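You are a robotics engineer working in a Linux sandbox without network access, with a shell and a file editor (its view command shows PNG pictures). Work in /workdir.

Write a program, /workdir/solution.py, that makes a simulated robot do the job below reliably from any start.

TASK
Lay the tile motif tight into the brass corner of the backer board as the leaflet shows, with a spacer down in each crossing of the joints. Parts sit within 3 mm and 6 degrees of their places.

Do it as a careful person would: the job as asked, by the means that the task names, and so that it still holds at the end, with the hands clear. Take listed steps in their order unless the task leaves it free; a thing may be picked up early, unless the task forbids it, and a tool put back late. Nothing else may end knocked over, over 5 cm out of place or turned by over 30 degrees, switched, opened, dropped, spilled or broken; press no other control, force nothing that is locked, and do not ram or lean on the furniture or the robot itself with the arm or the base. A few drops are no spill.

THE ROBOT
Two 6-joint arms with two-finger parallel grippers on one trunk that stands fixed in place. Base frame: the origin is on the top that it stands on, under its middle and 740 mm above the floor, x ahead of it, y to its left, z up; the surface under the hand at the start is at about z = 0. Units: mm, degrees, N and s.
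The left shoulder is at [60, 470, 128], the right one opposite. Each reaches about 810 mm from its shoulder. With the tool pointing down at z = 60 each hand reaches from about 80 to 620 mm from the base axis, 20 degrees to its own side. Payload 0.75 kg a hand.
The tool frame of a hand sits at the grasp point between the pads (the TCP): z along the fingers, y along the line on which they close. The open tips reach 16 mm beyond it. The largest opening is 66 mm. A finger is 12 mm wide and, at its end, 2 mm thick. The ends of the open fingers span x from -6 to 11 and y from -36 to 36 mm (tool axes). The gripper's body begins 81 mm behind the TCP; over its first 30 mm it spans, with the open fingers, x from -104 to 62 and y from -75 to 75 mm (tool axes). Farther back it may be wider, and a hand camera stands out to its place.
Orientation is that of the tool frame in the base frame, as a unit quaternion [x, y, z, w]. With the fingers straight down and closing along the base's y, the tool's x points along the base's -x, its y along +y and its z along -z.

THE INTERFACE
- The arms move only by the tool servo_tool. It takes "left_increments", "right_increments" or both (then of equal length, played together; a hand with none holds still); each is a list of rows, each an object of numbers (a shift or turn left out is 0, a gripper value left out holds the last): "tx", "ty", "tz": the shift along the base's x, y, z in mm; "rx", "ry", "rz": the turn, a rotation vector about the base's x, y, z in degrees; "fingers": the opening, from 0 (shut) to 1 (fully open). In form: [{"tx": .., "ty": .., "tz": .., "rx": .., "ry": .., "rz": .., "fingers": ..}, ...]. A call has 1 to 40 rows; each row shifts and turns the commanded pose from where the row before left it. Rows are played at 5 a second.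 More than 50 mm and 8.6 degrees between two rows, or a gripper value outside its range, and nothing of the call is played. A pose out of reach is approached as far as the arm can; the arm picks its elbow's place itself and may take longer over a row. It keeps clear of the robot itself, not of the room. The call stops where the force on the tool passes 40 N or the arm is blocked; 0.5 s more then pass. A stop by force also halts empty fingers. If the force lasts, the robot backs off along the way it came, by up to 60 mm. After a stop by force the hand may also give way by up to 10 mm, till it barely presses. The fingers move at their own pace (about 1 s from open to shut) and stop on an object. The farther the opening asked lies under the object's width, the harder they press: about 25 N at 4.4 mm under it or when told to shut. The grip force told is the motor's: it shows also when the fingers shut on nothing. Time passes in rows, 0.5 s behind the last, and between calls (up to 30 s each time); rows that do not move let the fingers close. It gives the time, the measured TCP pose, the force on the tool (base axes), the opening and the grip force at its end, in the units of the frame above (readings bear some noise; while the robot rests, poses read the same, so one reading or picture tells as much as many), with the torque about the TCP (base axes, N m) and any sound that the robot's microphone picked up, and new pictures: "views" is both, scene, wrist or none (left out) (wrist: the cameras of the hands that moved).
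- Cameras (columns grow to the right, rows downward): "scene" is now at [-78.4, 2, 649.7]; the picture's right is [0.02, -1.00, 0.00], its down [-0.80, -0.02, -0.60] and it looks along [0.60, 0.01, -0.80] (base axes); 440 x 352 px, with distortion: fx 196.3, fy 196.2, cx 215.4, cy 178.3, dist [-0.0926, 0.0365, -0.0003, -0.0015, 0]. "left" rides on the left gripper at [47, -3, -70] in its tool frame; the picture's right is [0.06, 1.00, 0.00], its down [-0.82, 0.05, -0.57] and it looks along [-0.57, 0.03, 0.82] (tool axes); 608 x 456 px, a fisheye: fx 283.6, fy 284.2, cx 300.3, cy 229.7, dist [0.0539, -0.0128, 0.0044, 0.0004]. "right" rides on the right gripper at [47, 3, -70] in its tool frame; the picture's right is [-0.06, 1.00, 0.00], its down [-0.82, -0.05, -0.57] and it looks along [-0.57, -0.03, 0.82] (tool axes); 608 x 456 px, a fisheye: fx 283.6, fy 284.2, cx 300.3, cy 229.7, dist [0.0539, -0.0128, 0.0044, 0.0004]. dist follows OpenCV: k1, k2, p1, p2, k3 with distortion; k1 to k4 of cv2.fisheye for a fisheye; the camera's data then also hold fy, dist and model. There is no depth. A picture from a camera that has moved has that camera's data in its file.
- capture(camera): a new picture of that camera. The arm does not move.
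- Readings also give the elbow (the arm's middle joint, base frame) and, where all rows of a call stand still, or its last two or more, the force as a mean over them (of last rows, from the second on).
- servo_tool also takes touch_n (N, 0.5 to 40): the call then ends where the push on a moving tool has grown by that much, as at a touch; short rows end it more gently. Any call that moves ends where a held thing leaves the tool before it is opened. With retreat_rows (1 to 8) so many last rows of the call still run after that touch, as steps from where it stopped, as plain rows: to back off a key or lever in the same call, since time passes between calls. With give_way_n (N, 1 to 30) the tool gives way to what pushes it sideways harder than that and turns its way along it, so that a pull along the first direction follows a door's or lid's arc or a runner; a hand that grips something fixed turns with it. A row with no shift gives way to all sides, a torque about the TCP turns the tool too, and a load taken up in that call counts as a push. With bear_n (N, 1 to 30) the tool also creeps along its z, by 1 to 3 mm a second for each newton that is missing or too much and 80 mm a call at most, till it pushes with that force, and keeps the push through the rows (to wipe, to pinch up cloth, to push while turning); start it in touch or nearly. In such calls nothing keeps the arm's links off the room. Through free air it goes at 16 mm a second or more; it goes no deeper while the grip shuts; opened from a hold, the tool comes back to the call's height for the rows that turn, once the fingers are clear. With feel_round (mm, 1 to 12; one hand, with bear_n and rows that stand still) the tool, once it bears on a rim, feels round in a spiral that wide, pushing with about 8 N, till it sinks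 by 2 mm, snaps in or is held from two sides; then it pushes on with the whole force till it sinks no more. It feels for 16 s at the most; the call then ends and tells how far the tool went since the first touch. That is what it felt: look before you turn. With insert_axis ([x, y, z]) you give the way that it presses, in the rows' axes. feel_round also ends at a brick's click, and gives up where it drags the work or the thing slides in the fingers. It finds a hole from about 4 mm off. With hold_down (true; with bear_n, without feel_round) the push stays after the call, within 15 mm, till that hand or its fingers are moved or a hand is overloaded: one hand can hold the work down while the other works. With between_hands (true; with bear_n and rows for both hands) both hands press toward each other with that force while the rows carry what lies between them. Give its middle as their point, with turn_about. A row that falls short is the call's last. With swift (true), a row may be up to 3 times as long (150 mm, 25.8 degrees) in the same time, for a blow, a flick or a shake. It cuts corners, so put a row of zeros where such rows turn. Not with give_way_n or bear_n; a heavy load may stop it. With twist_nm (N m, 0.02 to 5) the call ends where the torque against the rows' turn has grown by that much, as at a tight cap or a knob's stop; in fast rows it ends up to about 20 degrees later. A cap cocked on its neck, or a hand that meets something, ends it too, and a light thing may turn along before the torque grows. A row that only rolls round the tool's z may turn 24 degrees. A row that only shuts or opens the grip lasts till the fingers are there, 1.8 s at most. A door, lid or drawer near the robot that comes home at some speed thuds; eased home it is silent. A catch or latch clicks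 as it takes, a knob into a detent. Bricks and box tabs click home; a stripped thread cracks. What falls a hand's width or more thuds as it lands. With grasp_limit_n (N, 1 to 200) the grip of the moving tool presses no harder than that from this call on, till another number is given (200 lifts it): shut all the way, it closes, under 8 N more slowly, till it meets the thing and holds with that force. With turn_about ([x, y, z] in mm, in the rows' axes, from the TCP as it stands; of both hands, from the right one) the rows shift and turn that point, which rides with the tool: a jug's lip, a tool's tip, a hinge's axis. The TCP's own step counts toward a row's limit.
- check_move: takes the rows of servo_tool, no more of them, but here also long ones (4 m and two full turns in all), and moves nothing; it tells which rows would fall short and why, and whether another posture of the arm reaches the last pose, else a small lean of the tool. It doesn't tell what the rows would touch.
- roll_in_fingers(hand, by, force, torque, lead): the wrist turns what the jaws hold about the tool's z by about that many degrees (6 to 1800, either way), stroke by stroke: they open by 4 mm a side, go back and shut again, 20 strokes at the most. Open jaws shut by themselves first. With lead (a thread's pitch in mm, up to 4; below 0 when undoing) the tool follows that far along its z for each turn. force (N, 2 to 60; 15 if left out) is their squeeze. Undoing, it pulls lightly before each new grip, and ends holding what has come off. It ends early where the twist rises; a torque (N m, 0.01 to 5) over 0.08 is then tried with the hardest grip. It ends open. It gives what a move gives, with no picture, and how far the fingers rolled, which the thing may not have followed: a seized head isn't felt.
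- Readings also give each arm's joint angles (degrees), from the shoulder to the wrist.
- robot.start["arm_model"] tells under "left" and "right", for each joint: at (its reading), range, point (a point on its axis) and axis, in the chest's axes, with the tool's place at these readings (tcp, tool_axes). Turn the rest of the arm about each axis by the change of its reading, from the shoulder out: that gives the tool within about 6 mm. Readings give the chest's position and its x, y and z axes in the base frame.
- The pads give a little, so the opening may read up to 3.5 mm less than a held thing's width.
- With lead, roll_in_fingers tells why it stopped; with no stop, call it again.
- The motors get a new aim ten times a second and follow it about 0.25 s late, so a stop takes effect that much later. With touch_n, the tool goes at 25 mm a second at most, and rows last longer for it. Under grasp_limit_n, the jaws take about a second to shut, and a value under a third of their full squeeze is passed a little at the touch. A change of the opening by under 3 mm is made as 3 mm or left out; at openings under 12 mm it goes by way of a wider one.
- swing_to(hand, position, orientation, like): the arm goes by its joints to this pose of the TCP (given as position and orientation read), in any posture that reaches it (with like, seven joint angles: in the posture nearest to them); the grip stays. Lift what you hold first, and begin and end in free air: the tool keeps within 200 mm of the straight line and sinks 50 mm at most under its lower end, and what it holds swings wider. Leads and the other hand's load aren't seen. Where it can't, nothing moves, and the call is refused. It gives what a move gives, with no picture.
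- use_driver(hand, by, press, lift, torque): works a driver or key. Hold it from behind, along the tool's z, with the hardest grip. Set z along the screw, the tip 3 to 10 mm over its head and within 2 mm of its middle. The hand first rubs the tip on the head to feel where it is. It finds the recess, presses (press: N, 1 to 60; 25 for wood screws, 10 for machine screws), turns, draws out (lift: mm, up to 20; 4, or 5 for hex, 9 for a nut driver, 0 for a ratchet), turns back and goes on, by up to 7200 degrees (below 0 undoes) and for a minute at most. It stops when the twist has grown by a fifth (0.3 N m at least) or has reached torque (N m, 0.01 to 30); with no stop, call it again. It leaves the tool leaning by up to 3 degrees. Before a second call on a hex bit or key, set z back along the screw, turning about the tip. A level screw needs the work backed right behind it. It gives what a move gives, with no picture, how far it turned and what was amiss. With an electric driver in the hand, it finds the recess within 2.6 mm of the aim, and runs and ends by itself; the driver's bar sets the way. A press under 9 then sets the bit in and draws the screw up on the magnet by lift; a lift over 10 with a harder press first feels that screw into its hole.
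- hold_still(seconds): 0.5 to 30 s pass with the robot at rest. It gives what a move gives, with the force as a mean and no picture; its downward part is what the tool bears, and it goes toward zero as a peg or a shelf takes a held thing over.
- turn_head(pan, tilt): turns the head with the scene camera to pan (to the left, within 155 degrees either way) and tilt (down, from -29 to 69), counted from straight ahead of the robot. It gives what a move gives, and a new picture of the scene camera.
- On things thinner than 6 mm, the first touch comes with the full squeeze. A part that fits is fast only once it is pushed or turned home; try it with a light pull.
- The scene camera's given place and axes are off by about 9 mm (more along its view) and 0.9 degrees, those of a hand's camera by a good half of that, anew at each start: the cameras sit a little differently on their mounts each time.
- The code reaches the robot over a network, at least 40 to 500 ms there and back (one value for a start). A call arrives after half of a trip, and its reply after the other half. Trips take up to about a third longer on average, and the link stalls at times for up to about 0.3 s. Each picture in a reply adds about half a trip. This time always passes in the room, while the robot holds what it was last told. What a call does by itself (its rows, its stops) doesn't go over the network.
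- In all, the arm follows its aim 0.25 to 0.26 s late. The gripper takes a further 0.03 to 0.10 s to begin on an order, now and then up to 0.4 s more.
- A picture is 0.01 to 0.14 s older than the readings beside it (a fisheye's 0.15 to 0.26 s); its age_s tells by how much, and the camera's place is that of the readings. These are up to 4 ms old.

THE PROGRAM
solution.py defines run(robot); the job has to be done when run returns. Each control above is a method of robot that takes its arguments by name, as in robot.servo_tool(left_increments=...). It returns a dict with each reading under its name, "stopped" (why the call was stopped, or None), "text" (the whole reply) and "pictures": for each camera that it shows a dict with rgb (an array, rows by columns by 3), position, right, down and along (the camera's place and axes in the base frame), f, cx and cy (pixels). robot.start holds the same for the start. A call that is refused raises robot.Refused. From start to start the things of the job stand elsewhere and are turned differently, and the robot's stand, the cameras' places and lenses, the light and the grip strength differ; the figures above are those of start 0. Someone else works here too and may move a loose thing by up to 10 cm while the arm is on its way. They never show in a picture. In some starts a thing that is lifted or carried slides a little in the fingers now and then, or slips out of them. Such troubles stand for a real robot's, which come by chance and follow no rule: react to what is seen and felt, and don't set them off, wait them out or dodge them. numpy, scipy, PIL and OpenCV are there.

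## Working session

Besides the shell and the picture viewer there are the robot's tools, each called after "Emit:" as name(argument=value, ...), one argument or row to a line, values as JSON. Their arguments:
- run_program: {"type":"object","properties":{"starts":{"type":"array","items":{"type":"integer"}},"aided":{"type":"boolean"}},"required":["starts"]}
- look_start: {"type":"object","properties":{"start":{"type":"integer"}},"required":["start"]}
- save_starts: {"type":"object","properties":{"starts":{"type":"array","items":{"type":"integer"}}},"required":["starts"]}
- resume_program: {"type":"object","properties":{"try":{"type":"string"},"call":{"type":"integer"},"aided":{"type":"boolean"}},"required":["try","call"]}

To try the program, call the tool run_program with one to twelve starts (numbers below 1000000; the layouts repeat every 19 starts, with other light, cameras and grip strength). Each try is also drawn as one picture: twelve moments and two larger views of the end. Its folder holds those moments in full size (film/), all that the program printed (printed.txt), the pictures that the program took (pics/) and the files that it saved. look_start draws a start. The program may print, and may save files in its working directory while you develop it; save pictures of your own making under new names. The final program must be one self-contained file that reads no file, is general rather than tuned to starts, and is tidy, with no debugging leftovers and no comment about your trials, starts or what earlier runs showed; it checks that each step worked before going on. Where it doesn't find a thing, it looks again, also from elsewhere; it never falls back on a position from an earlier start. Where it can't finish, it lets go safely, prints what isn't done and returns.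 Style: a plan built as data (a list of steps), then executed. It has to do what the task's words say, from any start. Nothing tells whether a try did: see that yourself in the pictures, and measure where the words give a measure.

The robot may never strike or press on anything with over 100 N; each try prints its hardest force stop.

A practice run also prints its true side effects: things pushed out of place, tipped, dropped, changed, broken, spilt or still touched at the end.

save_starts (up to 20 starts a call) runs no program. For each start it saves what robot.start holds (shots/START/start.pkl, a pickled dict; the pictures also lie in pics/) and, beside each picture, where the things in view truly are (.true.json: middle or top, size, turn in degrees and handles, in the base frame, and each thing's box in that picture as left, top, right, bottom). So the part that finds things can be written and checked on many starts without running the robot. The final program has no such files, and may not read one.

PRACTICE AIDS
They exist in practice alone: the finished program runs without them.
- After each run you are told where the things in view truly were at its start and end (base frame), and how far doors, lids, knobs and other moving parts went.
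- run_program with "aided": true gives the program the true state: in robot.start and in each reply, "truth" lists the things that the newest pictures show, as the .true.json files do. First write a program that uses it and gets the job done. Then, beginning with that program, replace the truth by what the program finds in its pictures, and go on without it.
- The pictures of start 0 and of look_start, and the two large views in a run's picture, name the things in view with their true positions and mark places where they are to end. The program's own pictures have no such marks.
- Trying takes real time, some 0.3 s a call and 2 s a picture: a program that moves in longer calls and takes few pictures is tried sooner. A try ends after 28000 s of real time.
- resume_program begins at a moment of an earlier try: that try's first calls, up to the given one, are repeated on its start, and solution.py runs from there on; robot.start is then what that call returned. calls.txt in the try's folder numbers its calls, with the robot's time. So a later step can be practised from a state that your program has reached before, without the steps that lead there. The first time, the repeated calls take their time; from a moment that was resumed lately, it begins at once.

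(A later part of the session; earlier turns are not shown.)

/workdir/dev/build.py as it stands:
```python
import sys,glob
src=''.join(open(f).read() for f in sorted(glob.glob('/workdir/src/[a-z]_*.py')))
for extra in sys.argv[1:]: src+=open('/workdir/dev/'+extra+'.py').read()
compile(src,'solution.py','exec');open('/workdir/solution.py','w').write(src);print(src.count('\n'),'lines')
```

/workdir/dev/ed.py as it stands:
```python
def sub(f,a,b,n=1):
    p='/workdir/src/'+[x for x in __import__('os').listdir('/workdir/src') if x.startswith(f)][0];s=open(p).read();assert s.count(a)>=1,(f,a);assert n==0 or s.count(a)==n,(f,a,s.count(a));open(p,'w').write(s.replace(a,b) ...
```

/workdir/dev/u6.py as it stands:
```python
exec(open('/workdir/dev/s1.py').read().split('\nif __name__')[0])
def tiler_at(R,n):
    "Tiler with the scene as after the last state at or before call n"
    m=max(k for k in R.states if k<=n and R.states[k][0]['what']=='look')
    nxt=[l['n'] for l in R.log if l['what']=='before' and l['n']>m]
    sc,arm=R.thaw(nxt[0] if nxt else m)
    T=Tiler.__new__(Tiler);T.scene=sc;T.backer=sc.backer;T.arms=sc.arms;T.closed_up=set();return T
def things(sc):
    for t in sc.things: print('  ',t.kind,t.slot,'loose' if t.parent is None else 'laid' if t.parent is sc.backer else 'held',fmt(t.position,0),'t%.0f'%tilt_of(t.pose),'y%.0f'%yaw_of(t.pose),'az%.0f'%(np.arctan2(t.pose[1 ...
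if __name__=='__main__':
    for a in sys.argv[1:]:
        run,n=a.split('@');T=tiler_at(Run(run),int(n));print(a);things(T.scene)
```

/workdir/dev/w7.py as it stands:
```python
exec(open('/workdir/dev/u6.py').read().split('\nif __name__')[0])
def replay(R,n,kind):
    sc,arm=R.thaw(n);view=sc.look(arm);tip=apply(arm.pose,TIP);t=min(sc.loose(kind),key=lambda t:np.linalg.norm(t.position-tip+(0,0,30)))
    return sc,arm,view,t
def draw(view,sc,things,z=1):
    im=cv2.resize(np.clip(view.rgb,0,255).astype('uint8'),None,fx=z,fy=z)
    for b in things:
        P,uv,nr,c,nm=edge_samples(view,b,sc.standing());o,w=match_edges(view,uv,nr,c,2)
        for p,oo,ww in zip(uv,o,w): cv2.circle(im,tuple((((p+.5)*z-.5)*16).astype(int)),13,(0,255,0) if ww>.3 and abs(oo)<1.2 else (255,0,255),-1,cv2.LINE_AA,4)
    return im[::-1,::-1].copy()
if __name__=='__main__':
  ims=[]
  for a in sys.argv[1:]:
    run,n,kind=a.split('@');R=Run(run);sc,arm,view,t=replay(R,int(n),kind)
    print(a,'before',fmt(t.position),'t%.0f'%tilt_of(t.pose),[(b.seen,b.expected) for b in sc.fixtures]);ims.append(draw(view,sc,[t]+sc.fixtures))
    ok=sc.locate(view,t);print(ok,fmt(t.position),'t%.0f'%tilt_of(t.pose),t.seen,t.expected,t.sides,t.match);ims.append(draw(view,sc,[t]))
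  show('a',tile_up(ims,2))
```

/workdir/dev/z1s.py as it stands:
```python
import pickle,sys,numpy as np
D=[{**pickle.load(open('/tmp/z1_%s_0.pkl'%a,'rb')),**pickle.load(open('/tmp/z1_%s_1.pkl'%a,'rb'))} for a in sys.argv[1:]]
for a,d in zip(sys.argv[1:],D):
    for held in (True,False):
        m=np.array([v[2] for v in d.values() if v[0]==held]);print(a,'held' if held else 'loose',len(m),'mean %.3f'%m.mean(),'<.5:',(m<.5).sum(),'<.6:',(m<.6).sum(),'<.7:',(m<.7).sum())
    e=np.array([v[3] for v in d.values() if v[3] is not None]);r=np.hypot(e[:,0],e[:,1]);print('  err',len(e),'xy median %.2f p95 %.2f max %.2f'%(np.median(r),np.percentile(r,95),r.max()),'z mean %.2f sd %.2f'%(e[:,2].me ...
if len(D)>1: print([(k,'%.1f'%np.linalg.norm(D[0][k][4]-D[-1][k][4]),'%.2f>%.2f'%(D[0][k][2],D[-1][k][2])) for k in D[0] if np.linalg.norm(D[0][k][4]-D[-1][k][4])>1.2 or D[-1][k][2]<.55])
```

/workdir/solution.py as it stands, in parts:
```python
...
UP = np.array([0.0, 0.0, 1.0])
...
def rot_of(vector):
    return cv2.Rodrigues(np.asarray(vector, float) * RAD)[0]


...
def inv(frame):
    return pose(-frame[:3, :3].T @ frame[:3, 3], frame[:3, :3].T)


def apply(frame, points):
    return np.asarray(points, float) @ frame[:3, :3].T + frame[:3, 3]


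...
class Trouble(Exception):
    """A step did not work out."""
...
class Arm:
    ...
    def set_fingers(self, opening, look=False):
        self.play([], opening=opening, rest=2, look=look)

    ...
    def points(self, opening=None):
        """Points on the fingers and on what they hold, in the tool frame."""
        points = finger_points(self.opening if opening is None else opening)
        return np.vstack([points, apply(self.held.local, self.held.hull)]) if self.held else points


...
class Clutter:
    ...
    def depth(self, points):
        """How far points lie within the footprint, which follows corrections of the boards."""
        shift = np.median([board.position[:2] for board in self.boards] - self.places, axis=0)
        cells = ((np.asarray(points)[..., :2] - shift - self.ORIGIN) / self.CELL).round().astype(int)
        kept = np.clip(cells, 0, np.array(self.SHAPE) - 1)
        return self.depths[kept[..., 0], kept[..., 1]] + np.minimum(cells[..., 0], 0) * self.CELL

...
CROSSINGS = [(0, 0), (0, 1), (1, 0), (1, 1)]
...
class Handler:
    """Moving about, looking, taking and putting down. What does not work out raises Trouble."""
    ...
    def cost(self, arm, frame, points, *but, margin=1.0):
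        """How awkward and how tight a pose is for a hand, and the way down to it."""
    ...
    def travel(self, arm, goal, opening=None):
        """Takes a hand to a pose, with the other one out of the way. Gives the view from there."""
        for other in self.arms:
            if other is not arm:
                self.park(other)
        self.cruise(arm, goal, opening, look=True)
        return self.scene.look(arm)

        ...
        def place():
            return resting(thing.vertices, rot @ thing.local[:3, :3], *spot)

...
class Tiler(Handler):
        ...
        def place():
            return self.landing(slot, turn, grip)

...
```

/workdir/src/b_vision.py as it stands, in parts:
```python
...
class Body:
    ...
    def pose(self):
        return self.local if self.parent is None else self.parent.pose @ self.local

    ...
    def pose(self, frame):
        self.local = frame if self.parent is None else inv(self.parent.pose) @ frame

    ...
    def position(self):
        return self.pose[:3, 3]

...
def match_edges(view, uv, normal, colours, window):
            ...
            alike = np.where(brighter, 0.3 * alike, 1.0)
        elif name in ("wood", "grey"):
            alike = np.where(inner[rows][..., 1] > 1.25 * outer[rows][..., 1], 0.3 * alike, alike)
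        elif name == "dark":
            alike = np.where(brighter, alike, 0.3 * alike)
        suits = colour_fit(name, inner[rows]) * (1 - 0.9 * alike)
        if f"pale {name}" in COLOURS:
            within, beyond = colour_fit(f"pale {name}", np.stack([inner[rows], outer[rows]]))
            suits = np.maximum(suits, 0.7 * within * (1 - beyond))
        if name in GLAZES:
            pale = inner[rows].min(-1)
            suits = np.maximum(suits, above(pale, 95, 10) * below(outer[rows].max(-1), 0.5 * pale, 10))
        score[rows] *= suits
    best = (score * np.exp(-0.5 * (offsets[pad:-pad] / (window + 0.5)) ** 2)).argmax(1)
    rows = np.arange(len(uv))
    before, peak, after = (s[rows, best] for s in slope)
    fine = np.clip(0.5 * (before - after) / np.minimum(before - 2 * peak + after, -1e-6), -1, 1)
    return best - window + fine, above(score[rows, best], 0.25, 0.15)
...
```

View /workdir/view/a.png

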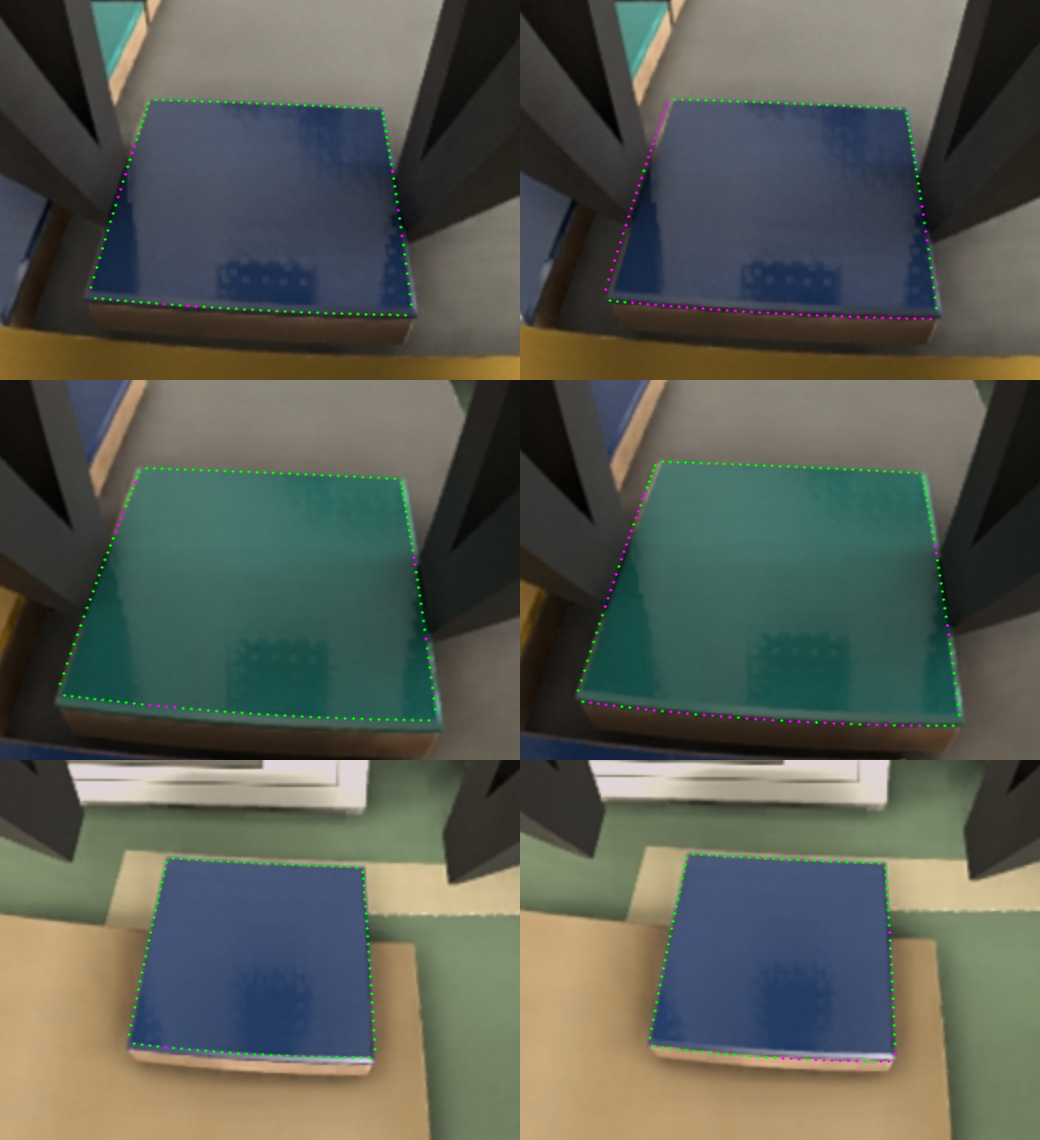

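```bash
cd /workdir; cat > /tmp/e.py <<'EOF'
exec(open('/workdir/dev/ed.py').read())
sub('b','''            suits = np.maximum(suits, 0.7 * within * (1 - beyond))
''','''            washed_out = (score[rows] * suits).max(1, keepdims=True) < 0.15
            suits = np.maximum(suits, 0.7 * washed_out * within * (1 - beyond))
''')
EOF
python3 /tmp/e.py; export OMP_NUM_THREADS=1 OPENBLAS_NUM_THREADS=1; (timeout 560 python3 dev/z1.py new 0 & timeout 560 python3 dev/z1.py new 1; wait); python3 dev/z1s.py old new | sed "s/(('0[0-9]*_start[0-9]*', [0-9]*), '0\.[01]', '[0-9.>]*'), //g"
```

```text
old held 283 mean 0.873 <.5: 11 <.6: 13 <.7: 32
old loose 334 mean 0.909 <.5: 19 <.6: 20 <.7: 24
  err 132 xy median 0.74 p95 2.00 max 3.49 z mean -0.71 sd 0.77
new held 283 mean 0.895 <.5: 0 <.6: 9 <.7: 16
new loose 334 mean 0.917 <.5: 18 <.6: 18 <.7: 21
  err 132 xy median 0.72 p95 1.94 max 3.50 z mean -0.68 sd 0.75
[(('013_start19', 138), '1.2', '0.99>0.88'), (('013_start36', 186), '2.0', '0.93>0.91'), (('014_start40', 144), '1.4', '0.71>0.91'), (('016_start76', 134), '1.3', '1.00>0.88'), (('016_start80', 90), '2.8', '0.94>0.85'), (('013_start28', 102), '1.3', '0.80>0.77'), (('016_start71', 90), '1.2', '0.70>0.77'), (('016_start75', 142), '0.0', '0.45>0.45')]
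```

```bash
cd /workdir; python3 dev/w7.py 016:73@277@spacer 016:78@299@spacer 016:79@287@spacer | sed 's/{.*}//'; for a in "73 270 277" "78 296 299" "79 283 287"; do set -- $a; python3 dev/lg.py tr 016:$1 $2 $3 | cut -c1-170; done
```

```text
016:73@277@spacer before (339.2 -345.3 31.0) t1 [(6, 12), (0, 0), (77, 80), (0, 0)]
False (339.2 -345.3 31.0) t1 27 27  0.9255549051073381
016:78@299@spacer before (343.7 -270.6 24.0) t1 [(30, 30), (6, 6), (76, 90), (0, 8)]
True (349.0 -266.4 34.6) t56 25 25  0.9473564540532974
016:79@287@spacer before (314.6 -170.4 33.2) t44 [(46, 51), (26, 28), (49, 54), (3, 25)]
False (314.6 -170.4 33.2) t44 26 26  0.8879396229512257
270 r lower r3 o10.5 g31 F(1 3 1) tip(-30.2 -26.3 50.8) B21/63 sp/r(-26.7 -29.2 44.6) y0.3 t0.6 28/59 m0.85
271 r lower r3 o10.5 g31 F(-1 -1 0) tip(-28.6 -24.3 50.6) B20/63 sp/r(-25.1 -27.2 44.4) y-0.2 t0.4 24/60 m0.82
272 r lower r3 o10.5 g31 F(0 -0 0) tip(-31.0 -24.4 52.3) B19/67 sp/r(-27.5 -27.3 46.1) y0.0 t1.0 37/61 m0.82
273 r sink r5 o10.5 g31 F(-1 -6 3) tip(-30.8 -24.3 44.9) B23/55 sp/r(-27.1 -27.2 38.7) y-0.0 t0.2 36/50 m0.86
274 r sink r3 o10.5 g30 F(1 5 4) tip(-30.1 -24.9 42.3) B18/53 sp/r(-26.5 -27.7 36.1) y0.3 t0.9 43/44 m0.94
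275 r let_go r2 o21.7 g0 F(1 2 1) 
276 r let_go r8 o21.7 g0 F(-0 0 -5) tip(-30.4 -25.5 64.3) B33/115 sp/b(-26.3 -27.9 36.2) y-0.0 t0.8 43/44 m0.94
277 r cruise r14 o65.8 g0 F(6 3 -1) tip(329.1 -3.4 79.6) B6/12 sp/l(327.9 17.8 23.8) y0.4 t0.8 23/23 m0.94
   !! a spacer part is not where it was
296 r sink r4 o10.5 g26 F(-1 -1 5) tip(-31.7 32.3 43.4) B0/56 sp/r(-27.2 27.3 37.1) y0.4 t0.1 23/43 m0.77
297 r let_go r2 o22.1 g0 F(-3 -3 6) 
298 r let_go r8 o22.5 g0 F(0 -1 -5) tip(-31.8 31.3 62.0) B0/110 sp/b(-26.0 27.6 36.3) y0.0 t0.9 23/43 m0.77
299 r cruise r18 o35.6 g0 F(2 1 3) tip(257.5 -2.2 61.0) B30/38 sp/l(247.3 -15.4 23.7) y1.5 t0.2 25/25 m0.95
   !! a spacer part is not where it was
283 l drag_tile r5 o60.0 g0 F(0 1 -4) tip(25.7 54.2 66.6) B79/79 te/b(1.3 53.2 36.0) y-0.1 t0.0 94/97
284 l cruise r9 o36.1 g0 F(-3 8 0) tip(194.7 19.3 65.6) B0/0 sp/l(208.2 26.8 30.8) y-17.4 t2.5 26/26 m0.89
285 l take_spac r4 o20.9 g0 F(-3 8 1) tip(203.0 26.0 50.4) B0/0 sp/l(210.5 29.2 33.2) y-13.2 t44.1 26/26 m0.89
286 l cruise r21 o20.9 g0 F(2 -1 -3) 
287 r cruise r13 o35.7 g0 F(-3 -5 0) tip(201.8 21.9 70.3) B50/76 sp/l(213.5 30.9 23.7) y6.6 t0.8 32/32 m0.95
   !! a spacer part is not where it was
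```

```bash
cd /workdir; cp old/src_016/b_vision.py src/b_vision.py; cat > dev/exp16.py <<'EOF'


# ---- experiment: let spacers and one tile fall on and round the motif, to practise the recovery
_carry = Handler.carry; _done = []; _rng = None; _keys = None
def _spoil(w, arm, place):
    global _rng, _keys
    sc, t = w.scene, arm.held
    if _rng is None:
        _rng = np.random.default_rng(int(abs(sc.backer.position[0]) * 1000))
        _keys = ["lay_tile %s" % ([(1, 2), (2, 0), (2, 1), (2, 2)][_rng.integers(4)],)] + ["set_spacer %s" % (CROSSINGS[i],) for i in _rng.permutation(4)[:3]]
    key = STACK[0]
    if "set_down" in " ".join(STACK) or key in _done or key not in _keys: return _carry(w, arm, place)
    _done.append(key)
    rot = place[:3, :3] @ t.local[:3, :3].T
    for _ in range(300):
        mode = _rng.choice(["motif", "motif", "rim", "way"]) if t.kind == "spacer" else "motif"
        if mode == "motif": p = apply(sc.backer.pose, (_rng.uniform(-70, 70), _rng.uniform(-70 if t.kind == "spacer" else 0, 70), 0))
        elif mode == "rim":
            p = _rng.uniform(-100, 100, 2); p[_rng.integers(2)] = _rng.choice([-1, 1]) * _rng.uniform(82, 110); p = apply(sc.backer.pose, (*p, 0))
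        else: p = (t.position + _rng.uniform(0, .7) * (place[:3, 3] - t.position)) * (1, 1, 0)
        goal = pose(p + UP * _rng.uniform(58, 75), rot_of(_rng.uniform(-15, 15, 3)) @ place[:3, :3])
        frame = goal @ inv(t.local)
        if np.isfinite(w.cost(arm, frame, arm.points(66), margin=3)) and sc.clutter.depth(p) < -50: break
    w.travel(arm, frame); arm.set_fingers(66)
    print("drop", SPY.n, t.kind, mode)
    raise Trouble("test drop")
Handler.carry = _spoil
EOF
export OMP_NUM_THREADS=1; timeout 300 python3 dev/mock.py 4 13 2>&1 | tail -4; python3 dev/build.py harness exp16; python3 -c "import ast;ast.parse(open('solution.py').read())"
```

```text
4 sim 669 s, 330 calls, 207 pics, cpu 17 lc0 rt0 rc0 lb22 ly0 rb0 lc0 lt0 rc0 rs0 rs0 rs54 rs54 rs116 rs54
13 sim 591 s, 304 calls, 190 pics, cpu 13 lc0 lt0 lc0 lb0 ly0 rb0 lc0 rt0 rc0 rs0 rs0 rs0 rs54
2449 lines
```

Emit:
run_program(
  starts=[82,83,84,85,86,87,88,89,90,91],
  aided=true,
)

```text
start 82: the program ran to its end; ended at 1068 s after 463 calls; force stops 0; side effects: none; picture: runs/017_start82/film.png
truly, at the start (base frame, mm): backer board middle [278.0, 23.0, 18.0], turned -179.0 degrees; corner tile middle [390.0, 215.0, 17.0], turned 170.0 degrees; plain tile middle [378.0, 366.0, 17.0], turned 25.0 degrees; corner tile middle [305.0, 340.0, 17.0], turned -90.0 degrees; plain tile middle [314.0, 261.0, 17.0], turned 149.0 degrees; plain tile middle [249.0, 175.0, 15.0], turned -89.0 degrees; plain tile middle [211.0, -146.0, 29.0], turned -88.0 degrees; corner tile middle [157.0, 265.0, 16.0], turned -131.0 degrees; plain tile middle [215.0, -306.0, 29.0], turned -88.0 degrees; corner tile middle [213.0, -226.0, 29.0], turned 2.0 degrees; tile spacer middle [314.0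, -173.0, 29.0], turned -88.0 degrees; tile spacer middle [369.0, -392.0, 10.0], turned -171.0 degrees; tile spacer middle [394.0, -171.0, 29.0], turned -88.0 degrees; tile spacer middle [440.0, -231.0, 13.0], turned 130.0 degrees; spacer parts board middle [283.0, -224.0, 12.0], turned -88.0 degrees; tile parts board middle [300.0, 295.0, 6.0], turned -90.0 degrees
truly, at the end (base frame, mm): backer board middle [278.0, 23.0, 18.0], turned -179.0 degrees; corner tile middle [226.0, -32.0, 31.0], turned 91.0 degrees; plain tile middle [277.0, 76.0, 31.0], turned -89.0 degrees; corner tile middle [330.0, 77.0, 31.0], turned -89.0 degrees; plain tile middle [331.0, 24.0, 31.0], turned -178.0 degrees; plain tile middle [278.0, 22.0, 31.0], turned 91.0 degrees; plain tile middle [225.0, 21.0, 31.0], turned 1.0 degrees; corner tile middle [224.0, 75.0, 31.0], turned 1.0 degrees; plain tile middle [279.0, -31.0, 31.0], turned 1.0 degrees; corner tile middle [332.0, -30.0, 31.0], turned -179.0 degrees; tile spacer middle [304.0, 50.0, 41.0], turned 2.0 degrees; tile spacer middle [251.0, 48.0, 41.0], turned -88.0 degrees; tile spacer middle [252.0, -5.0, 41.0], turned 1.0 degrees; tile spacer middle [305.0, -4.0, 41.0], turned 1.0 degrees; tile parts board middle [300.0, 295.0, 6.0], turned -90.0 degrees; spacer parts board middle [283.0, -224.0, 12.0], turned -88.0 degrees
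truly, parts that move: cabinet jack release button slides from 0 (shut) to 3 (open) mm: -0 at the start, -0 to -0 on the way, -0 at the end
drop 222 corner motif
lay the corner tile in row 3, column 3: test drop
drop 264 spacer motif
set spacer 1: test drop
drop 305 spacer motif
set spacer 2: test drop
drop 349 spacer rim
set spacer 3: test drop
The motif is laid and its spacers are set.

start 83: the program ran to its end; ended at 1271 s after 487 calls; force stops 0; side effects: none; picture: runs/017_start83/film.png
truly, at the start (base frame, mm): backer board middle [369.0, -18.0, 18.0], turned -89.0 degrees; corner tile middle [421.0, 372.0, 14.0], turned -158.0 degrees; plain tile middle [425.0, 277.0, 17.0], turned -73.0 degrees; corner tile middle [325.0, 309.0, 17.0], turned -10.0 degrees; plain tile middle [355.0, 200.0, 17.0], turned -90.0 degrees; plain tile middle [219.0, 351.0, 17.0], turned -49.0 degrees; plain tile middle [255.0, -227.0, 29.0], turned -85.0 degrees; corner tile middle [250.0, 224.0, 17.0], turned -92.0 degrees; plain tile middle [268.0, -387.0, 29.0], turned -85.0 degrees; corner tile middle [262.0, -307.0, 29.0], turned 5.0 degrees; tile spacer middle [359.0, -249.0, 29.0], turned -85.0 degrees; tile spacer middle [367.0, -348.0, 29.0], turned -85.0 degrees; tile spacer middle [479.0, -220.0, 13.0], turned 67.0 degrees; tile spacer middle [447.0, -341.0, 29.0], turned -85.0 degrees; spacer parts board middle [331.0, -301.0, 12.0], turned -85.0 degrees; tile parts board middle [350.0, 245.0, 6.0], turned -90.0 degrees
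truly, at the end (base frame, mm): backer board middle [369.0, -18.0, 18.0], turned -89.0 degrees; corner tile middle [318.0, -72.0, 31.0], turned 91.0 degrees; plain tile middle [316.0, -20.0, 31.0], turned -178.0 degrees; corner tile middle [421.0, 36.0, 31.0], turned -89.0 degrees; plain tile middle [368.0, 35.0, 31.0], turned -88.0 degrees; plain tile middle [369.0, -19.0, 31.0], turned 91.0 degrees; plain tile middle [370.0, -71.0, 31.0], turned 1.0 degrees; corner tile middle [315.0, 34.0, 31.0], turned 1.0 degrees; plain tile middle [422.0, -18.0, 31.0], turned 90.0 degrees; corner tile middle [423.0, -70.0, 31.0], turned -178.0 degrees; tile spacer middle [396.0, -44.0, 41.0], turned 1.0 degrees; tile spacer middle [395.0, 8.0, 41.0], turned -179.0 degrees; tile spacer middle [343.0, -45.0, 41.0], turned 1.0 degrees; tile spacer middle [342.0, 7.0, 41.0], turned 2.0 degrees; spacer parts board middle [328.0, -302.0, 12.0], turned -85.0 degrees; tile parts board middle [350.0, 245.0, 6.0], turned -90.0 degrees
truly, parts that move: cabinet jack release button slides from 0 (shut) to 3 (open) mm: -0 at the start, -0 to -0 on the way, -0 at the end
lay the blue tile in row 2, column 1: a blue part is not where it was
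drop 154 blue motif
lay the blue tile in row 2, column 3: test drop
drop 306 spacer way
set spacer 1: test drop
drop 334 spacer motif
set spacer 2: test drop
drop 414 spacer way
set spacer 4: test drop
The motif is laid and its spacers are set.

start 84: the program ran to its end; ended at 1187 s after 452 calls; force stops 0; side effects: none; picture: runs/017_start84/film.png
truly, at the start (base frame, mm): backer board middle [347.0, 47.0, 18.0], turned 91.0 degrees; corner tile middle [449.0, 278.0, 17.0], turned -66.0 degrees; plain tile middle [357.0, 339.0, 17.0], turned -140.0 degrees; corner tile middle [343.0, 419.0, 14.0], turned -4.0 degrees; plain tile middle [458.0, 392.0, 17.0], turned 10.0 degrees; plain tile middle [222.0, 396.0, 17.0], turned -126.0 degrees; plain tile middle [280.0, -145.0, 29.0], turned -90.0 degrees; corner tile middle [272.0, 290.0, 17.0], turned 106.0 degrees; plain tile middle [280.0, -305.0, 29.0], turned -90.0 degrees; corner tile middle [280.0, -225.0, 29.0], turned 0.0 degrees; tile spacer middle [382.0, -175.0, 29.0], turned -90.0 degrees; tile spacer middle [428.0, -94.0, 13.0], turned 62.0 degrees; tile spacer middle [503.0, -231.0, 13.0], turned 122.0 degrees; tile spacer middle [153.0, -276.0, 10.0], turned -142.0 degrees; spacer parts board middle [350.0, -225.0, 12.0], turned -90.0 degrees; tile parts board middle [333.0, 294.0, 6.0], turned -88.0 degrees
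truly, at the end (base frame, mm): backer board middle [346.0, 47.0, 18.0], turned 91.0 degrees; corner tile middle [401.0, -5.0, 31.0], turned -179.0 degrees; plain tile middle [402.0, 48.0, 31.0], turned -89.0 degrees; corner tile middle [400.0, 102.0, 31.0], turned -89.0 degrees; plain tile middle [346.0, 103.0, 31.0], turned 90.0 degrees; plain tile middle [347.0, 47.0, 31.0], turned 91.0 degrees; plain tile middle [348.0, -6.0, 31.0], turned 91.0 degrees; corner tile middle [293.0, 102.0, 31.0], turned 1.0 degrees; plain tile middle [293.0, 47.0, 31.0], turned -179.0 degrees; corner tile middle [294.0, -7.0, 31.0], turned 91.0 degrees; tile spacer middle [374.0, 21.0, 41.0], turned 1.0 degrees; tile spacer middle [320.0, 20.0, 41.0], turned -89.0 degrees; tile spacer middle [320.0, 76.0, 41.0], turned -178.0 degrees; tile spacer middle [367.0, -98.0, 10.0], turned -149.0 degrees; tile parts board middle [334.0, 294.0, 6.0], turned -88.0 degrees; spacer parts board middle [350.0, -225.0, 12.0], turned -90.0 degrees
truly, parts that move: cabinet jack release button slides from 0 (shut) to 3 (open) mm: -0 at the start, -0 to -0 on the way, -0 at the end
drop 138 blue motif
lay the blue tile in row 2, column 3: test drop
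drop 278 spacer motif
set spacer 1: test drop
drop 318 spacer motif
set spacer 2: test drop
drop 381 spacer motif
set spacer 4: test drop
set spacer 4: no hand can right a spacer
set spacer 4: no hand can right a spacer
set spacer 4: no hand can right a spacer
set spacer 4: no hand can right a spacer
set spacer 4: no hand can right a spacer
set spacer 4: no hand can right a spacer
Not done: set spacer 4; close up the joints; check the motif

start 85: the program ran to its end; ended at 1059 s after 487 calls; force stops 0; side effects: none; picture: runs/017_start85/film.png
truly, at the start (base frame, mm): backer board middle [286.0, 28.0, 18.0], turned -94.0 degrees; corner tile middle [387.0, 232.0, 17.0], turned 82.0 degrees; plain tile middle [314.0, 418.0, 15.0], turned -36.0 degrees; corner tile middle [286.0, 327.0, 17.0], turned -178.0 degrees; plain tile middle [301.0, 224.0, 17.0], turned 91.0 degrees; plain tile middle [168.0, 317.0, 17.0], turned -101.0 degrees; plain tile middle [230.0, -145.0, 29.0], turned -90.0 degrees; corner tile middle [203.0, 197.0, 17.0], turned -35.0 degrees; plain tile middle [230.0, -305.0, 29.0], turned -90.0 degrees; corner tile middle [230.0, -225.0, 29.0], turned 0.0 degrees; tile spacer middle [164.0, -353.0, 13.0], turned 105.0 degrees; tile spacer middle [467.0, -212.0, 10.0], turned 89.0 degrees; tile spacer middle [307.0, -356.0, 13.0], turned 38.0 degrees; tile spacer middle [453.0, -336.0, 12.0], turned -75.0 degrees; spacer parts board middle [300.0, -225.0, 12.0], turned -90.0 degrees; tile parts board middle [300.0, 297.0, 6.0], turned -90.0 degrees
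truly, at the end (base frame, mm): backer board middle [286.0, 28.0, 18.0], turned -94.0 degrees; corner tile middle [237.0, 85.0, 31.0], turned -4.0 degrees; plain tile middle [339.0, 24.0, 31.0], turned 176.0 degrees; corner tile middle [229.0, -22.0, 31.0], turned 85.0 degrees; plain tile middle [290.0, 81.0, 31.0], turned -4.0 degrees; plain tile middle [286.0, 28.0, 31.0], turned 85.0 degrees; plain tile middle [282.0, -26.0, 31.0], turned -94.0 degrees; corner tile middle [343.0, 77.0, 31.0], turned -94.0 degrees; plain tile middle [233.0, 31.0, 31.0], turned 85.0 degrees; corner tile middle [335.0, -29.0, 31.0], turned 176.0 degrees; tile spacer middle [262.0, 56.0, 41.0], turned 176.0 degrees; tile spacer middle [257.0, 3.0, 41.0], turned 176.0 degrees; tile spacer middle [311.0, -1.0, 41.0], turned 176.0 degrees; tile spacer middle [315.0, 53.0, 41.0], turned 176.0 degrees; tile parts board middle [300.0, 297.0, 6.0], turned -90.0 degrees; spacer parts board middle [300.0, -225.0, 12.0], turned -90.0 degrees
drop 163 corner motif
lay the corner tile in row 3, column 1: test drop
drop 256 spacer way
set spacer 1: test drop
set spacer 1: a spacer does not go into its crossing
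drop 335 spacer way
set spacer 2: test drop
drop 393 spacer rim
set spacer 3: test drop
The motif is laid and its spacers are set.

start 86: the program ran to its end; ended at 1438 s after 576 calls; force stops 0; side effects: none; picture: runs/017_start86/film.png
truly, at the start (base frame, mm): backer board middle [302.0, -13.0, 18.0], turned -86.0 degrees; corner tile middle [329.0, 369.0, 15.0], turned 112.0 degrees; plain tile middle [209.0, 209.0, 17.0], turned 82.0 degrees; corner tile middle [406.0, 366.0, 16.0], turned 95.0 degrees; plain tile middle [290.0, 287.0, 17.0], turned -94.0 degrees; plain tile middle [160.0, 313.0, 17.0], turned 29.0 degrees; plain tile middle [230.0, -195.0, 29.0], turned -90.0 degrees; corner tile middle [379.0, 158.0, 17.0], turned 170.0 degrees; plain tile middle [230.0, -355.0, 29.0], turned -90.0 degrees; corner tile middle [230.0, -275.0, 29.0], turned 0.0 degrees; tile spacer middle [476.0, -372.0, 10.0], turned -134.0 degrees; tile spacer middle [398.0, -414.0, 10.0], turned 97.0 degrees; tile spacer middle [412.0, -225.0, 29.0], turned -90.0 degrees; tile spacer middle [356.0, -424.0, 10.0], turned -14.0 degrees; orange t-shirt middle [574.0, -41.0, 50.0], its own corners (two of the hem, then the upper outer ends) [[673.0, -84.0, 6.0], [640.0, -66.0, 5.0], [670.0, -1.0, 35.0], [670.0, -16.0, 8.0]], the middle of its top edge [515.0, -20.0, 82.0], 13% lying open; spacer parts board middle [300.0, -275.0, 12.0], turned -90.0 degrees
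truly, at the end (base frame, mm): backer board middle [302.0, -13.0, 18.0], turned -86.0 degrees; corner tile middle [351.0, 43.0, 31.0], turned -86.0 degrees; plain tile middle [247.0, -18.0, 31.0], turned 94.0 degrees; corner tile middle [243.0, 36.0, 31.0], turned 4.0 degrees; plain tile middle [298.0, 40.0, 31.0], turned 94.0 degrees; plain tile middle [301.0, -14.0, 31.0], turned 1.0 degrees; plain tile middle [305.0, -68.0, 31.0], turned -177.0 degrees; corner tile middle [251.0, -71.0, 31.0], turned 94.0 degrees; plain tile middle [355.0, -11.0, 31.0], turned -87.0 degrees; corner tile middle [358.0, -65.0, 31.0], turned -176.0 degrees; tile spacer middle [272.0, 12.0, 41.0], turned -175.0 degrees; tile spacer middle [322.0, -18.0, 45.0], turned -17.0 degrees; tile spacer middle [327.0, 15.0, 41.0], turned -176.0 degrees; tile spacer middle [330.0, -40.0, 41.0], turned 6.0 degrees; spacer parts board middle [300.0, -275.0, 12.0], turned -90.0 degrees; tile parts board middle [299.0, 246.0, 6.0], turned -89.0 degrees
drop 194 teal motif
lay the teal tile in row 3, column 2: test drop
drop 263 spacer motif
set spacer 1: test drop
drop 326 spacer way
set spacer 2: test drop
drop 392 spacer motif
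set spacer 3: test drop
set spacer 4: no spacer part is to be seen
set spacer 4: no spacer part is to be seen
set spacer 4: no spacer part is to be seen
set spacer 4: a spacer part is not where it was
set spacer 4: no spacer part is to be seen
set spacer 4: no spacer part is to be seen
set spacer 4: no spacer part is to be seen
Not done: set spacer 4; close up the joints; check the motif

start 87: the program ran to its end; ended at 1474 s after 550 calls; force stops 0; side effects: none; picture: runs/017_start87/film.png
truly, at the start (base frame, mm): backer board middle [314.0, 18.0, 18.0], turned -89.0 degrees; corner tile middle [221.0, 352.0, 17.0], turned 83.0 degrees; plain tile middle [386.0, 209.0, 17.0], turned -55.0 degrees; corner tile middle [342.0, 415.0, 16.0], turned 53.0 degrees; plain tile middle [305.0, 250.0, 17.0], turned -90.0 degrees; plain tile middle [150.0, 332.0, 14.0], turned -96.0 degrees; plain tile middle [230.0, -145.0, 29.0], turned -90.0 degrees; corner tile middle [234.0, 203.0, 17.0], turned -115.0 degrees; plain tile middle [230.0, -305.0, 29.0], turned -90.0 degrees; corner tile middle [230.0, -225.0, 29.0], turned 0.0 degrees; tile spacer middle [332.0, -175.0, 29.0], turned -90.0 degrees; tile spacer middle [332.0, -275.0, 29.0], turned -90.0 degrees; tile spacer middle [412.0, -175.0, 29.0], turned -90.0 degrees; tile spacer middle [358.0, -392.0, 10.0], turned -176.0 degrees; spacer parts board middle [300.0, -225.0, 12.0], turned -90.0 degrees; orange t-shirt middle [574.0, 9.0, 50.0], its own corners (two of the hem, then the upper outer ends) [[673.0, -34.0, 6.0], [640.0, -16.0, 5.0], [670.0, 49.0, 35.0], [670.0, 34.0, 8.0]], the middle of its top edge [515.0, 30.0, 82.0], 13% lying open
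truly, at the end (base frame, mm): backer board middle [314.0, 18.0, 18.0], turned -89.0 degrees; corner tile middle [259.0, 70.0, 31.0], turned 0.0 degrees; plain tile middle [367.0, 17.0, 31.0], turned -89.0 degrees; corner tile middle [260.0, -37.0, 31.0], turned 91.0 degrees; plain tile middle [313.0, 71.0, 31.0], turned -89.0 degrees; plain tile middle [314.0, 17.0, 31.0], turned 1.0 degrees; plain tile middle [314.0, -36.0, 31.0], turned 0.0 degrees; corner tile middle [366.0, 72.0, 31.0], turned -89.0 degrees; plain tile middle [259.0, 17.0, 31.0], turned -90.0 degrees; corner tile middle [368.0, -36.0, 31.0], turned -180.0 degrees; tile spacer middle [340.0, 45.0, 41.0], turned -179.0 degrees; tile spacer middle [341.0, -10.0, 41.0], turned 90.0 degrees; tile spacer middle [286.0, 44.0, 41.0], turned 3.0 degrees; tile spacer middle [292.0, 0.0, 43.0], turned -99.0 degrees; tile parts board middle [300.0, 295.0, 6.0], turned -90.0 degrees; spacer parts board middle [300.0, -225.0, 12.0], turned -90.0 degrees
lay the corner tile in row 1, column 1: a corner part is not where it was
lay the teal tile in row 1, column 2: the left arm stopped short: stopped in row 6 (left hand): the held thing left the tool; the commanded pose is now the measured one
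lay the teal tile in row 1, column 2: the left arm stopped short: stopped in row 6 (left hand): the held thing left the tool; the commanded pose is now the measured one
lay the yellow tile in row 2, column 2: the left arm stopped short: out of reach
lay the yellow tile in row 2, column 2: the left arm stopped short: out of reach
lay the yellow tile in row 2, column 2: the left arm stopped short: out of reach
drop 268 teal motif
lay the teal tile in row 3, column 2: test drop
drop 344 spacer motif
set spacer 1: test drop
drop 403 spacer motif
set spacer 3: test drop
drop 453 spacer motif
set spacer 4: test drop
set spacer 4: no spacer gets into the fingers
set spacer 4: a spacer part is not where it was
set spacer 4: no spacer gets into the fingers
set spacer 4: a spacer part is not where it was
set spacer 4: a spacer part is not where it was
set spacer 4: a spacer part is not where it was
Not done: set spacer 4; close up the joints; check the motif

start 88: the program ran to its end; ended at 1260 s after 501 calls; force stops 0; side effects: none; picture: runs/017_start88/film.png
truly, at the start (base frame, mm): backer board middle [298.0, 19.0, 18.0], turned -89.0 degrees; corner tile middle [349.0, 339.0, 17.0], turned -4.0 degrees; plain tile middle [431.0, 358.0, 17.0], turned 152.0 degrees; corner tile middle [242.0, 195.0, 17.0], turned 73.0 degrees; plain tile middle [322.0, 258.0, 17.0], turned -87.0 degrees; plain tile middle [234.0, 295.0, 17.0], turned 154.0 degrees; plain tile middle [280.0, -145.0, 29.0], turned -90.0 degrees; corner tile middle [280.0, 422.0, 15.0], turned -167.0 degrees; plain tile middle [280.0, -305.0, 29.0], turned -90.0 degrees; corner tile middle [280.0, -225.0, 29.0], turned 0.0 degrees; tile spacer middle [382.0, -175.0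, 29.0], turned -90.0 degrees; tile spacer middle [169.0, -158.0, 10.0], turned -42.0 degrees; tile spacer middle [531.0, -245.0, 13.0], turned -140.0 degrees; tile spacer middle [462.0, -275.0, 29.0], turned -90.0 degrees; spacer parts board middle [350.0, -225.0, 12.0], turned -90.0 degrees; tile parts board middle [314.0, 302.0, 6.0], turned -87.0 degrees
truly, at the end (base frame, mm): backer board middle [298.0, 19.0, 18.0], turned -89.0 degrees; corner tile middle [350.0, 73.0, 31.0], turned -89.0 degrees; plain tile middle [351.0, 20.0, 31.0], turned 0.0 degrees; corner tile middle [244.0, 72.0, 31.0], turned 1.0 degrees; plain tile middle [296.0, 72.0, 31.0], turned -179.0 degrees; plain tile middle [298.0, 19.0, 31.0], turned 2.0 degrees; plain tile middle [298.0, -34.0, 31.0], turned 1.0 degrees; corner tile middle [246.0, -35.0, 31.0], turned 91.0 degrees; plain tile middle [245.0, 18.0, 31.0], turned 1.0 degrees; corner tile middle [352.0, -32.0, 31.0], turned -178.0 degrees; tile spacer middle [325.0, -6.0, 41.0], turned -178.0 degrees; tile spacer middle [272.0, -8.0, 41.0], turned -179.0 degrees; tile spacer middle [323.0, 46.0, 41.0], turned 2.0 degrees; tile spacer middle [271.0, 45.0, 41.0], turned -89.0 degrees; tile parts board middle [314.0, 302.0, 6.0], turned -87.0 degrees; spacer parts board middle [350.0, -225.0, 12.0], turned -90.0 degrees
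drop 221 corner motif
lay the corner tile in row 3, column 3: test drop
drop 301 spacer way
set spacer 2: test drop
drop 335 spacer rim
set spacer 3: test drop
set spacer 3: a spacer part is not where it was
set spacer 3: a spacer part is not where it was
drop 414 spacer motif
set spacer 4: test drop
The motif is laid and its spacers are set.

start 89: the program ran to its end; ended at 1495 s after 634 calls; force stops 0; side effects: none; picture: runs/017_start89/film.png
truly, at the start (base frame, mm): backer board middle [340.0, 85.0, 18.0], turned -90.0 degrees; corner tile middle [452.0, 270.0, 17.0], turned 43.0 degrees; plain tile middle [467.0, 389.0, 17.0], turned -159.0 degrees; corner tile middle [356.0, 334.0, 17.0], turned -154.0 degrees; plain tile middle [348.0, 250.0, 17.0], turned -113.0 degrees; plain tile middle [295.0, 440.0, 17.0], turned 77.0 degrees; plain tile middle [214.0, -131.0, 29.0], turned -86.0 degrees; corner tile middle [227.0, 307.0, 17.0], turned 72.0 degrees; plain tile middle [225.0, -290.0, 29.0], turned -86.0 degrees; corner tile middle [219.0, -210.0, 29.0], turned 4.0 degrees; tile spacer middle [317.0, -153.0, 29.0], turned -86.0 degrees; tile spacer middle [324.0, -253.0, 29.0], turned -86.0 degrees; tile spacer middle [445.0, -156.0, 13.0], turned -51.0 degrees; tile spacer middle [404.0, -248.0, 29.0], turned -86.0 degrees; spacer parts board middle [289.0, -205.0, 12.0], turned -86.0 degrees; tile parts board middle [354.0, 353.0, 6.0], turned -92.0 degrees
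truly, at the end (base frame, mm): backer board middle [340.0, 85.0, 18.0], turned -90.0 degrees; corner tile middle [393.0, 138.0, 31.0], turned -90.0 degrees; plain tile middle [393.0, 85.0, 31.0], turned 90.0 degrees; corner tile middle [287.0, 138.0, 31.0], turned 0.0 degrees; plain tile middle [341.0, 138.0, 31.0], turned 0.0 degrees; plain tile middle [340.0, 85.0, 31.0], turned -91.0 degrees; plain tile middle [339.0, 32.0, 31.0], turned -92.0 degrees; corner tile middle [393.0, 33.0, 31.0], turned -179.0 degrees; plain tile middle [287.0, 85.0, 31.0], turned -180.0 degrees; corner tile middle [287.0, 33.0, 31.0], turned 91.0 degrees; tile spacer middle [366.0, 59.0, 41.0], turned -89.0 degrees; tile spacer middle [313.0, 59.0, 41.0], turned 0.0 degrees; tile spacer middle [367.0, 112.0, 41.0], turned 0.0 degrees; tile spacer middle [314.0, 112.0, 41.0], turned 180.0 degrees; tile parts board middle [355.0, 352.0, 6.0], turned -92.0 degrees; spacer parts board middle [288.0, -207.0, 12.0], turned -86.0 degrees
lay the corner tile in row 1, column 3: a corner part is not where it was
lay the teal tile in row 3, column 2: a teal part is not where it was
drop 218 teal motif
lay the teal tile in row 3, column 2: test drop
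lay the teal tile in row 3, column 2: a blue part is not where it was
drop 310 spacer way
set spacer 1: test drop
set spacer 1: the fingers missed a spacer part
set spacer 1: the left arm stopped short: stopped in row 2 (left hand): the held thing left the tool; the commanded pose is now the measured one
drop 406 spacer way
set spacer 3: test drop
set spacer 4: the fingers do not get down round a spacer part
set spacer 4: the fingers do not get down round a spacer part
set spacer 4: the fingers do not get down round a spacer part
drop 568 spacer way
set spacer 4: test drop
The motif is laid and its spacers are set.

start 90: the program ran to its end; ended at 1209 s after 490 calls; force stops 0; side effects: none; picture: runs/017_start90/film.png
truly, at the start (base frame, mm): backer board middle [340.0, -15.0, 18.0], turned -90.0 degrees; corner tile middle [422.0, 142.0, 17.0], turned -37.0 degrees; plain tile middle [421.0, 273.0, 17.0], turned 8.0 degrees; corner tile middle [286.0, 370.0, 14.0], turned -88.0 degrees; plain tile middle [377.0, 365.0, 16.0], turned -58.0 degrees; plain tile middle [199.0, 338.0, 13.0], turned 91.0 degrees; plain tile middle [280.0, -195.0, 29.0], turned -90.0 degrees; corner tile middle [277.0, 263.0, 17.0], turned 66.0 degrees; plain tile middle [280.0, -355.0, 29.0], turned -90.0 degrees; corner tile middle [280.0, -275.0, 29.0], turned 0.0 degrees; tile spacer middle [382.0, -225.0, 29.0], turned -90.0 degrees; tile spacer middle [382.0, -325.0, 29.0], turned -90.0 degrees; tile spacer middle [462.0, -225.0, 29.0], turned -90.0 degrees; tile spacer middle [470.0, -405.0, 12.0], turned -39.0 degrees; spacer parts board middle [350.0, -275.0, 12.0], turned -90.0 degrees; tile parts board middle [350.0, 245.0, 6.0], turned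 -90.0 degrees
truly, at the end (base frame, mm): backer board middle [340.0, -15.0, 18.0], turned -90.0 degrees; corner tile middle [393.0, 38.0, 31.0], turned -90.0 degrees; plain tile middle [393.0, -15.0, 31.0], turned -90.0 degrees; corner tile middle [288.0, -68.0, 31.0], turned 90.0 degrees; plain tile middle [340.0, 38.0, 31.0], turned 90.0 degrees; plain tile middle [340.0, -16.0, 31.0], turned -180.0 degrees; plain tile middle [340.0, -69.0, 31.0], turned -91.0 degrees; corner tile middle [287.0, 38.0, 31.0], turned 0.0 degrees; plain tile middle [287.0, -16.0, 31.0], turned -179.0 degrees; corner tile middle [393.0, -68.0, 31.0], turned -180.0 degrees; tile spacer middle [314.0, -42.0, 41.0], turned 0.0 degrees; tile spacer middle [367.0, 12.0, 41.0], turned 90.0 degrees; tile spacer middle [367.0, -42.0, 41.0], turned -89.0 degrees; tile spacer middle [313.0, 12.0, 41.0], turned -90.0 degrees; spacer parts board middle [350.0, -275.0, 12.0], turned -90.0 degrees; tile parts board middle [350.0, 245.0, 6.0], turned -90.0 degrees
drop 145 blue motif
lay the blue tile in row 2, column 3: test drop
drop 300 spacer rim
set spacer 2: test drop
drop 330 spacer motif
set spacer 3: test drop
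set spacer 3: a spacer part is not where it was
drop 404 spacer way
set spacer 4: test drop
The motif is laid and its spacers are set.

start 91: the program ran to its end; ended at 1205 s after 502 calls; force stops 0; side effects: none; picture: runs/017_start91/film.png
truly, at the start (base frame, mm): backer board middle [240.0, -23.0, 18.0], turned -91.0 degrees; corner tile middle [412.0, 171.0, 17.0], turned -46.0 degrees; plain tile middle [404.0, 366.0, 17.0], turned 43.0 degrees; corner tile middle [309.0, 341.0, 17.0], turned 83.0 degrees; plain tile middle [313.0, 230.0, 17.0], turned -52.0 degrees; plain tile middle [227.0, 335.0, 17.0], turned -179.0 degrees; plain tile middle [280.0, -195.0, 29.0], turned -90.0 degrees; corner tile middle [210.0, 156.0, 17.0], turned -117.0 degrees; plain tile middle [280.0, -355.0, 29.0], turned -90.0 degrees; corner tile middle [280.0, -275.0, 29.0], turned 0.0 degrees; tile spacer middle [382.0, -225.0, 29.0], turned -90.0 degrees; tile spacer middle [386.0, -438.0, 10.0], turned 168.0 degrees; tile spacer middle [462.0, -225.0, 29.0], turned -90.0 degrees; tile spacer middle [462.0, -325.0, 29.0], turned -90.0 degrees; spacer parts board middle [350.0, -275.0, 12.0], turned -90.0 degrees; tile parts board middle [307.0, 255.0, 6.0], turned -89.0 degrees
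truly, at the end (base frame, mm): backer board middle [240.0, -23.0, 18.0], turned -91.0 degrees; corner tile middle [295.0, 29.0, 31.0], turned -91.0 degrees; plain tile middle [188.0, -23.0, 31.0], turned -91.0 degrees; corner tile middle [188.0, 31.0, 31.0], turned -1.0 degrees; plain tile middle [241.0, 30.0, 31.0], turned 89.0 degrees; plain tile middle [240.0, -23.0, 31.0], turned 179.0 degrees; plain tile middle [240.0, -76.0, 31.0], turned 179.0 degrees; corner tile middle [186.0, -75.0, 31.0], turned 89.0 degrees; plain tile middle [294.0, -24.0, 31.0], turned 179.0 degrees; corner tile middle [293.0, -77.0, 31.0], turned 179.0 degrees; tile spacer middle [268.0, 3.0, 41.0], turned -91.0 degrees; tile spacer middle [214.0, -49.0, 41.0], turned -1.0 degrees; tile spacer middle [214.0, 4.0, 41.0], turned 0.0 degrees; tile spacer middle [267.0, -49.0, 41.0], turned 89.0 degrees; spacer parts board middle [350.0, -275.0, 12.0], turned -90.0 degrees; tile parts board middle [307.0, 255.0, 6.0], turned -89.0 degrees
truly, parts that move: cabinet jack release button slides from 0 (shut) to 3 (open) mm: -0 at the start, -0 to -0 on the way, -0 at the end
drop 213 corner motif
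lay the corner tile in row 3, column 3: test drop
lay the corner tile in row 1, column 3: a corner part does not get to its place
lay the corner tile in row 1, column 3: a corner tile does not lie as it did
drop 318 spacer motif
set spacer 1: test drop
drop 370 spacer motif
set spacer 3: test drop
set spacer 3: a spacer part is not where it was
set spacer 3: a spacer part is not where it was
drop 435 spacer rim
set spacer 4: test drop
The motif is laid and its spacers are set.
```

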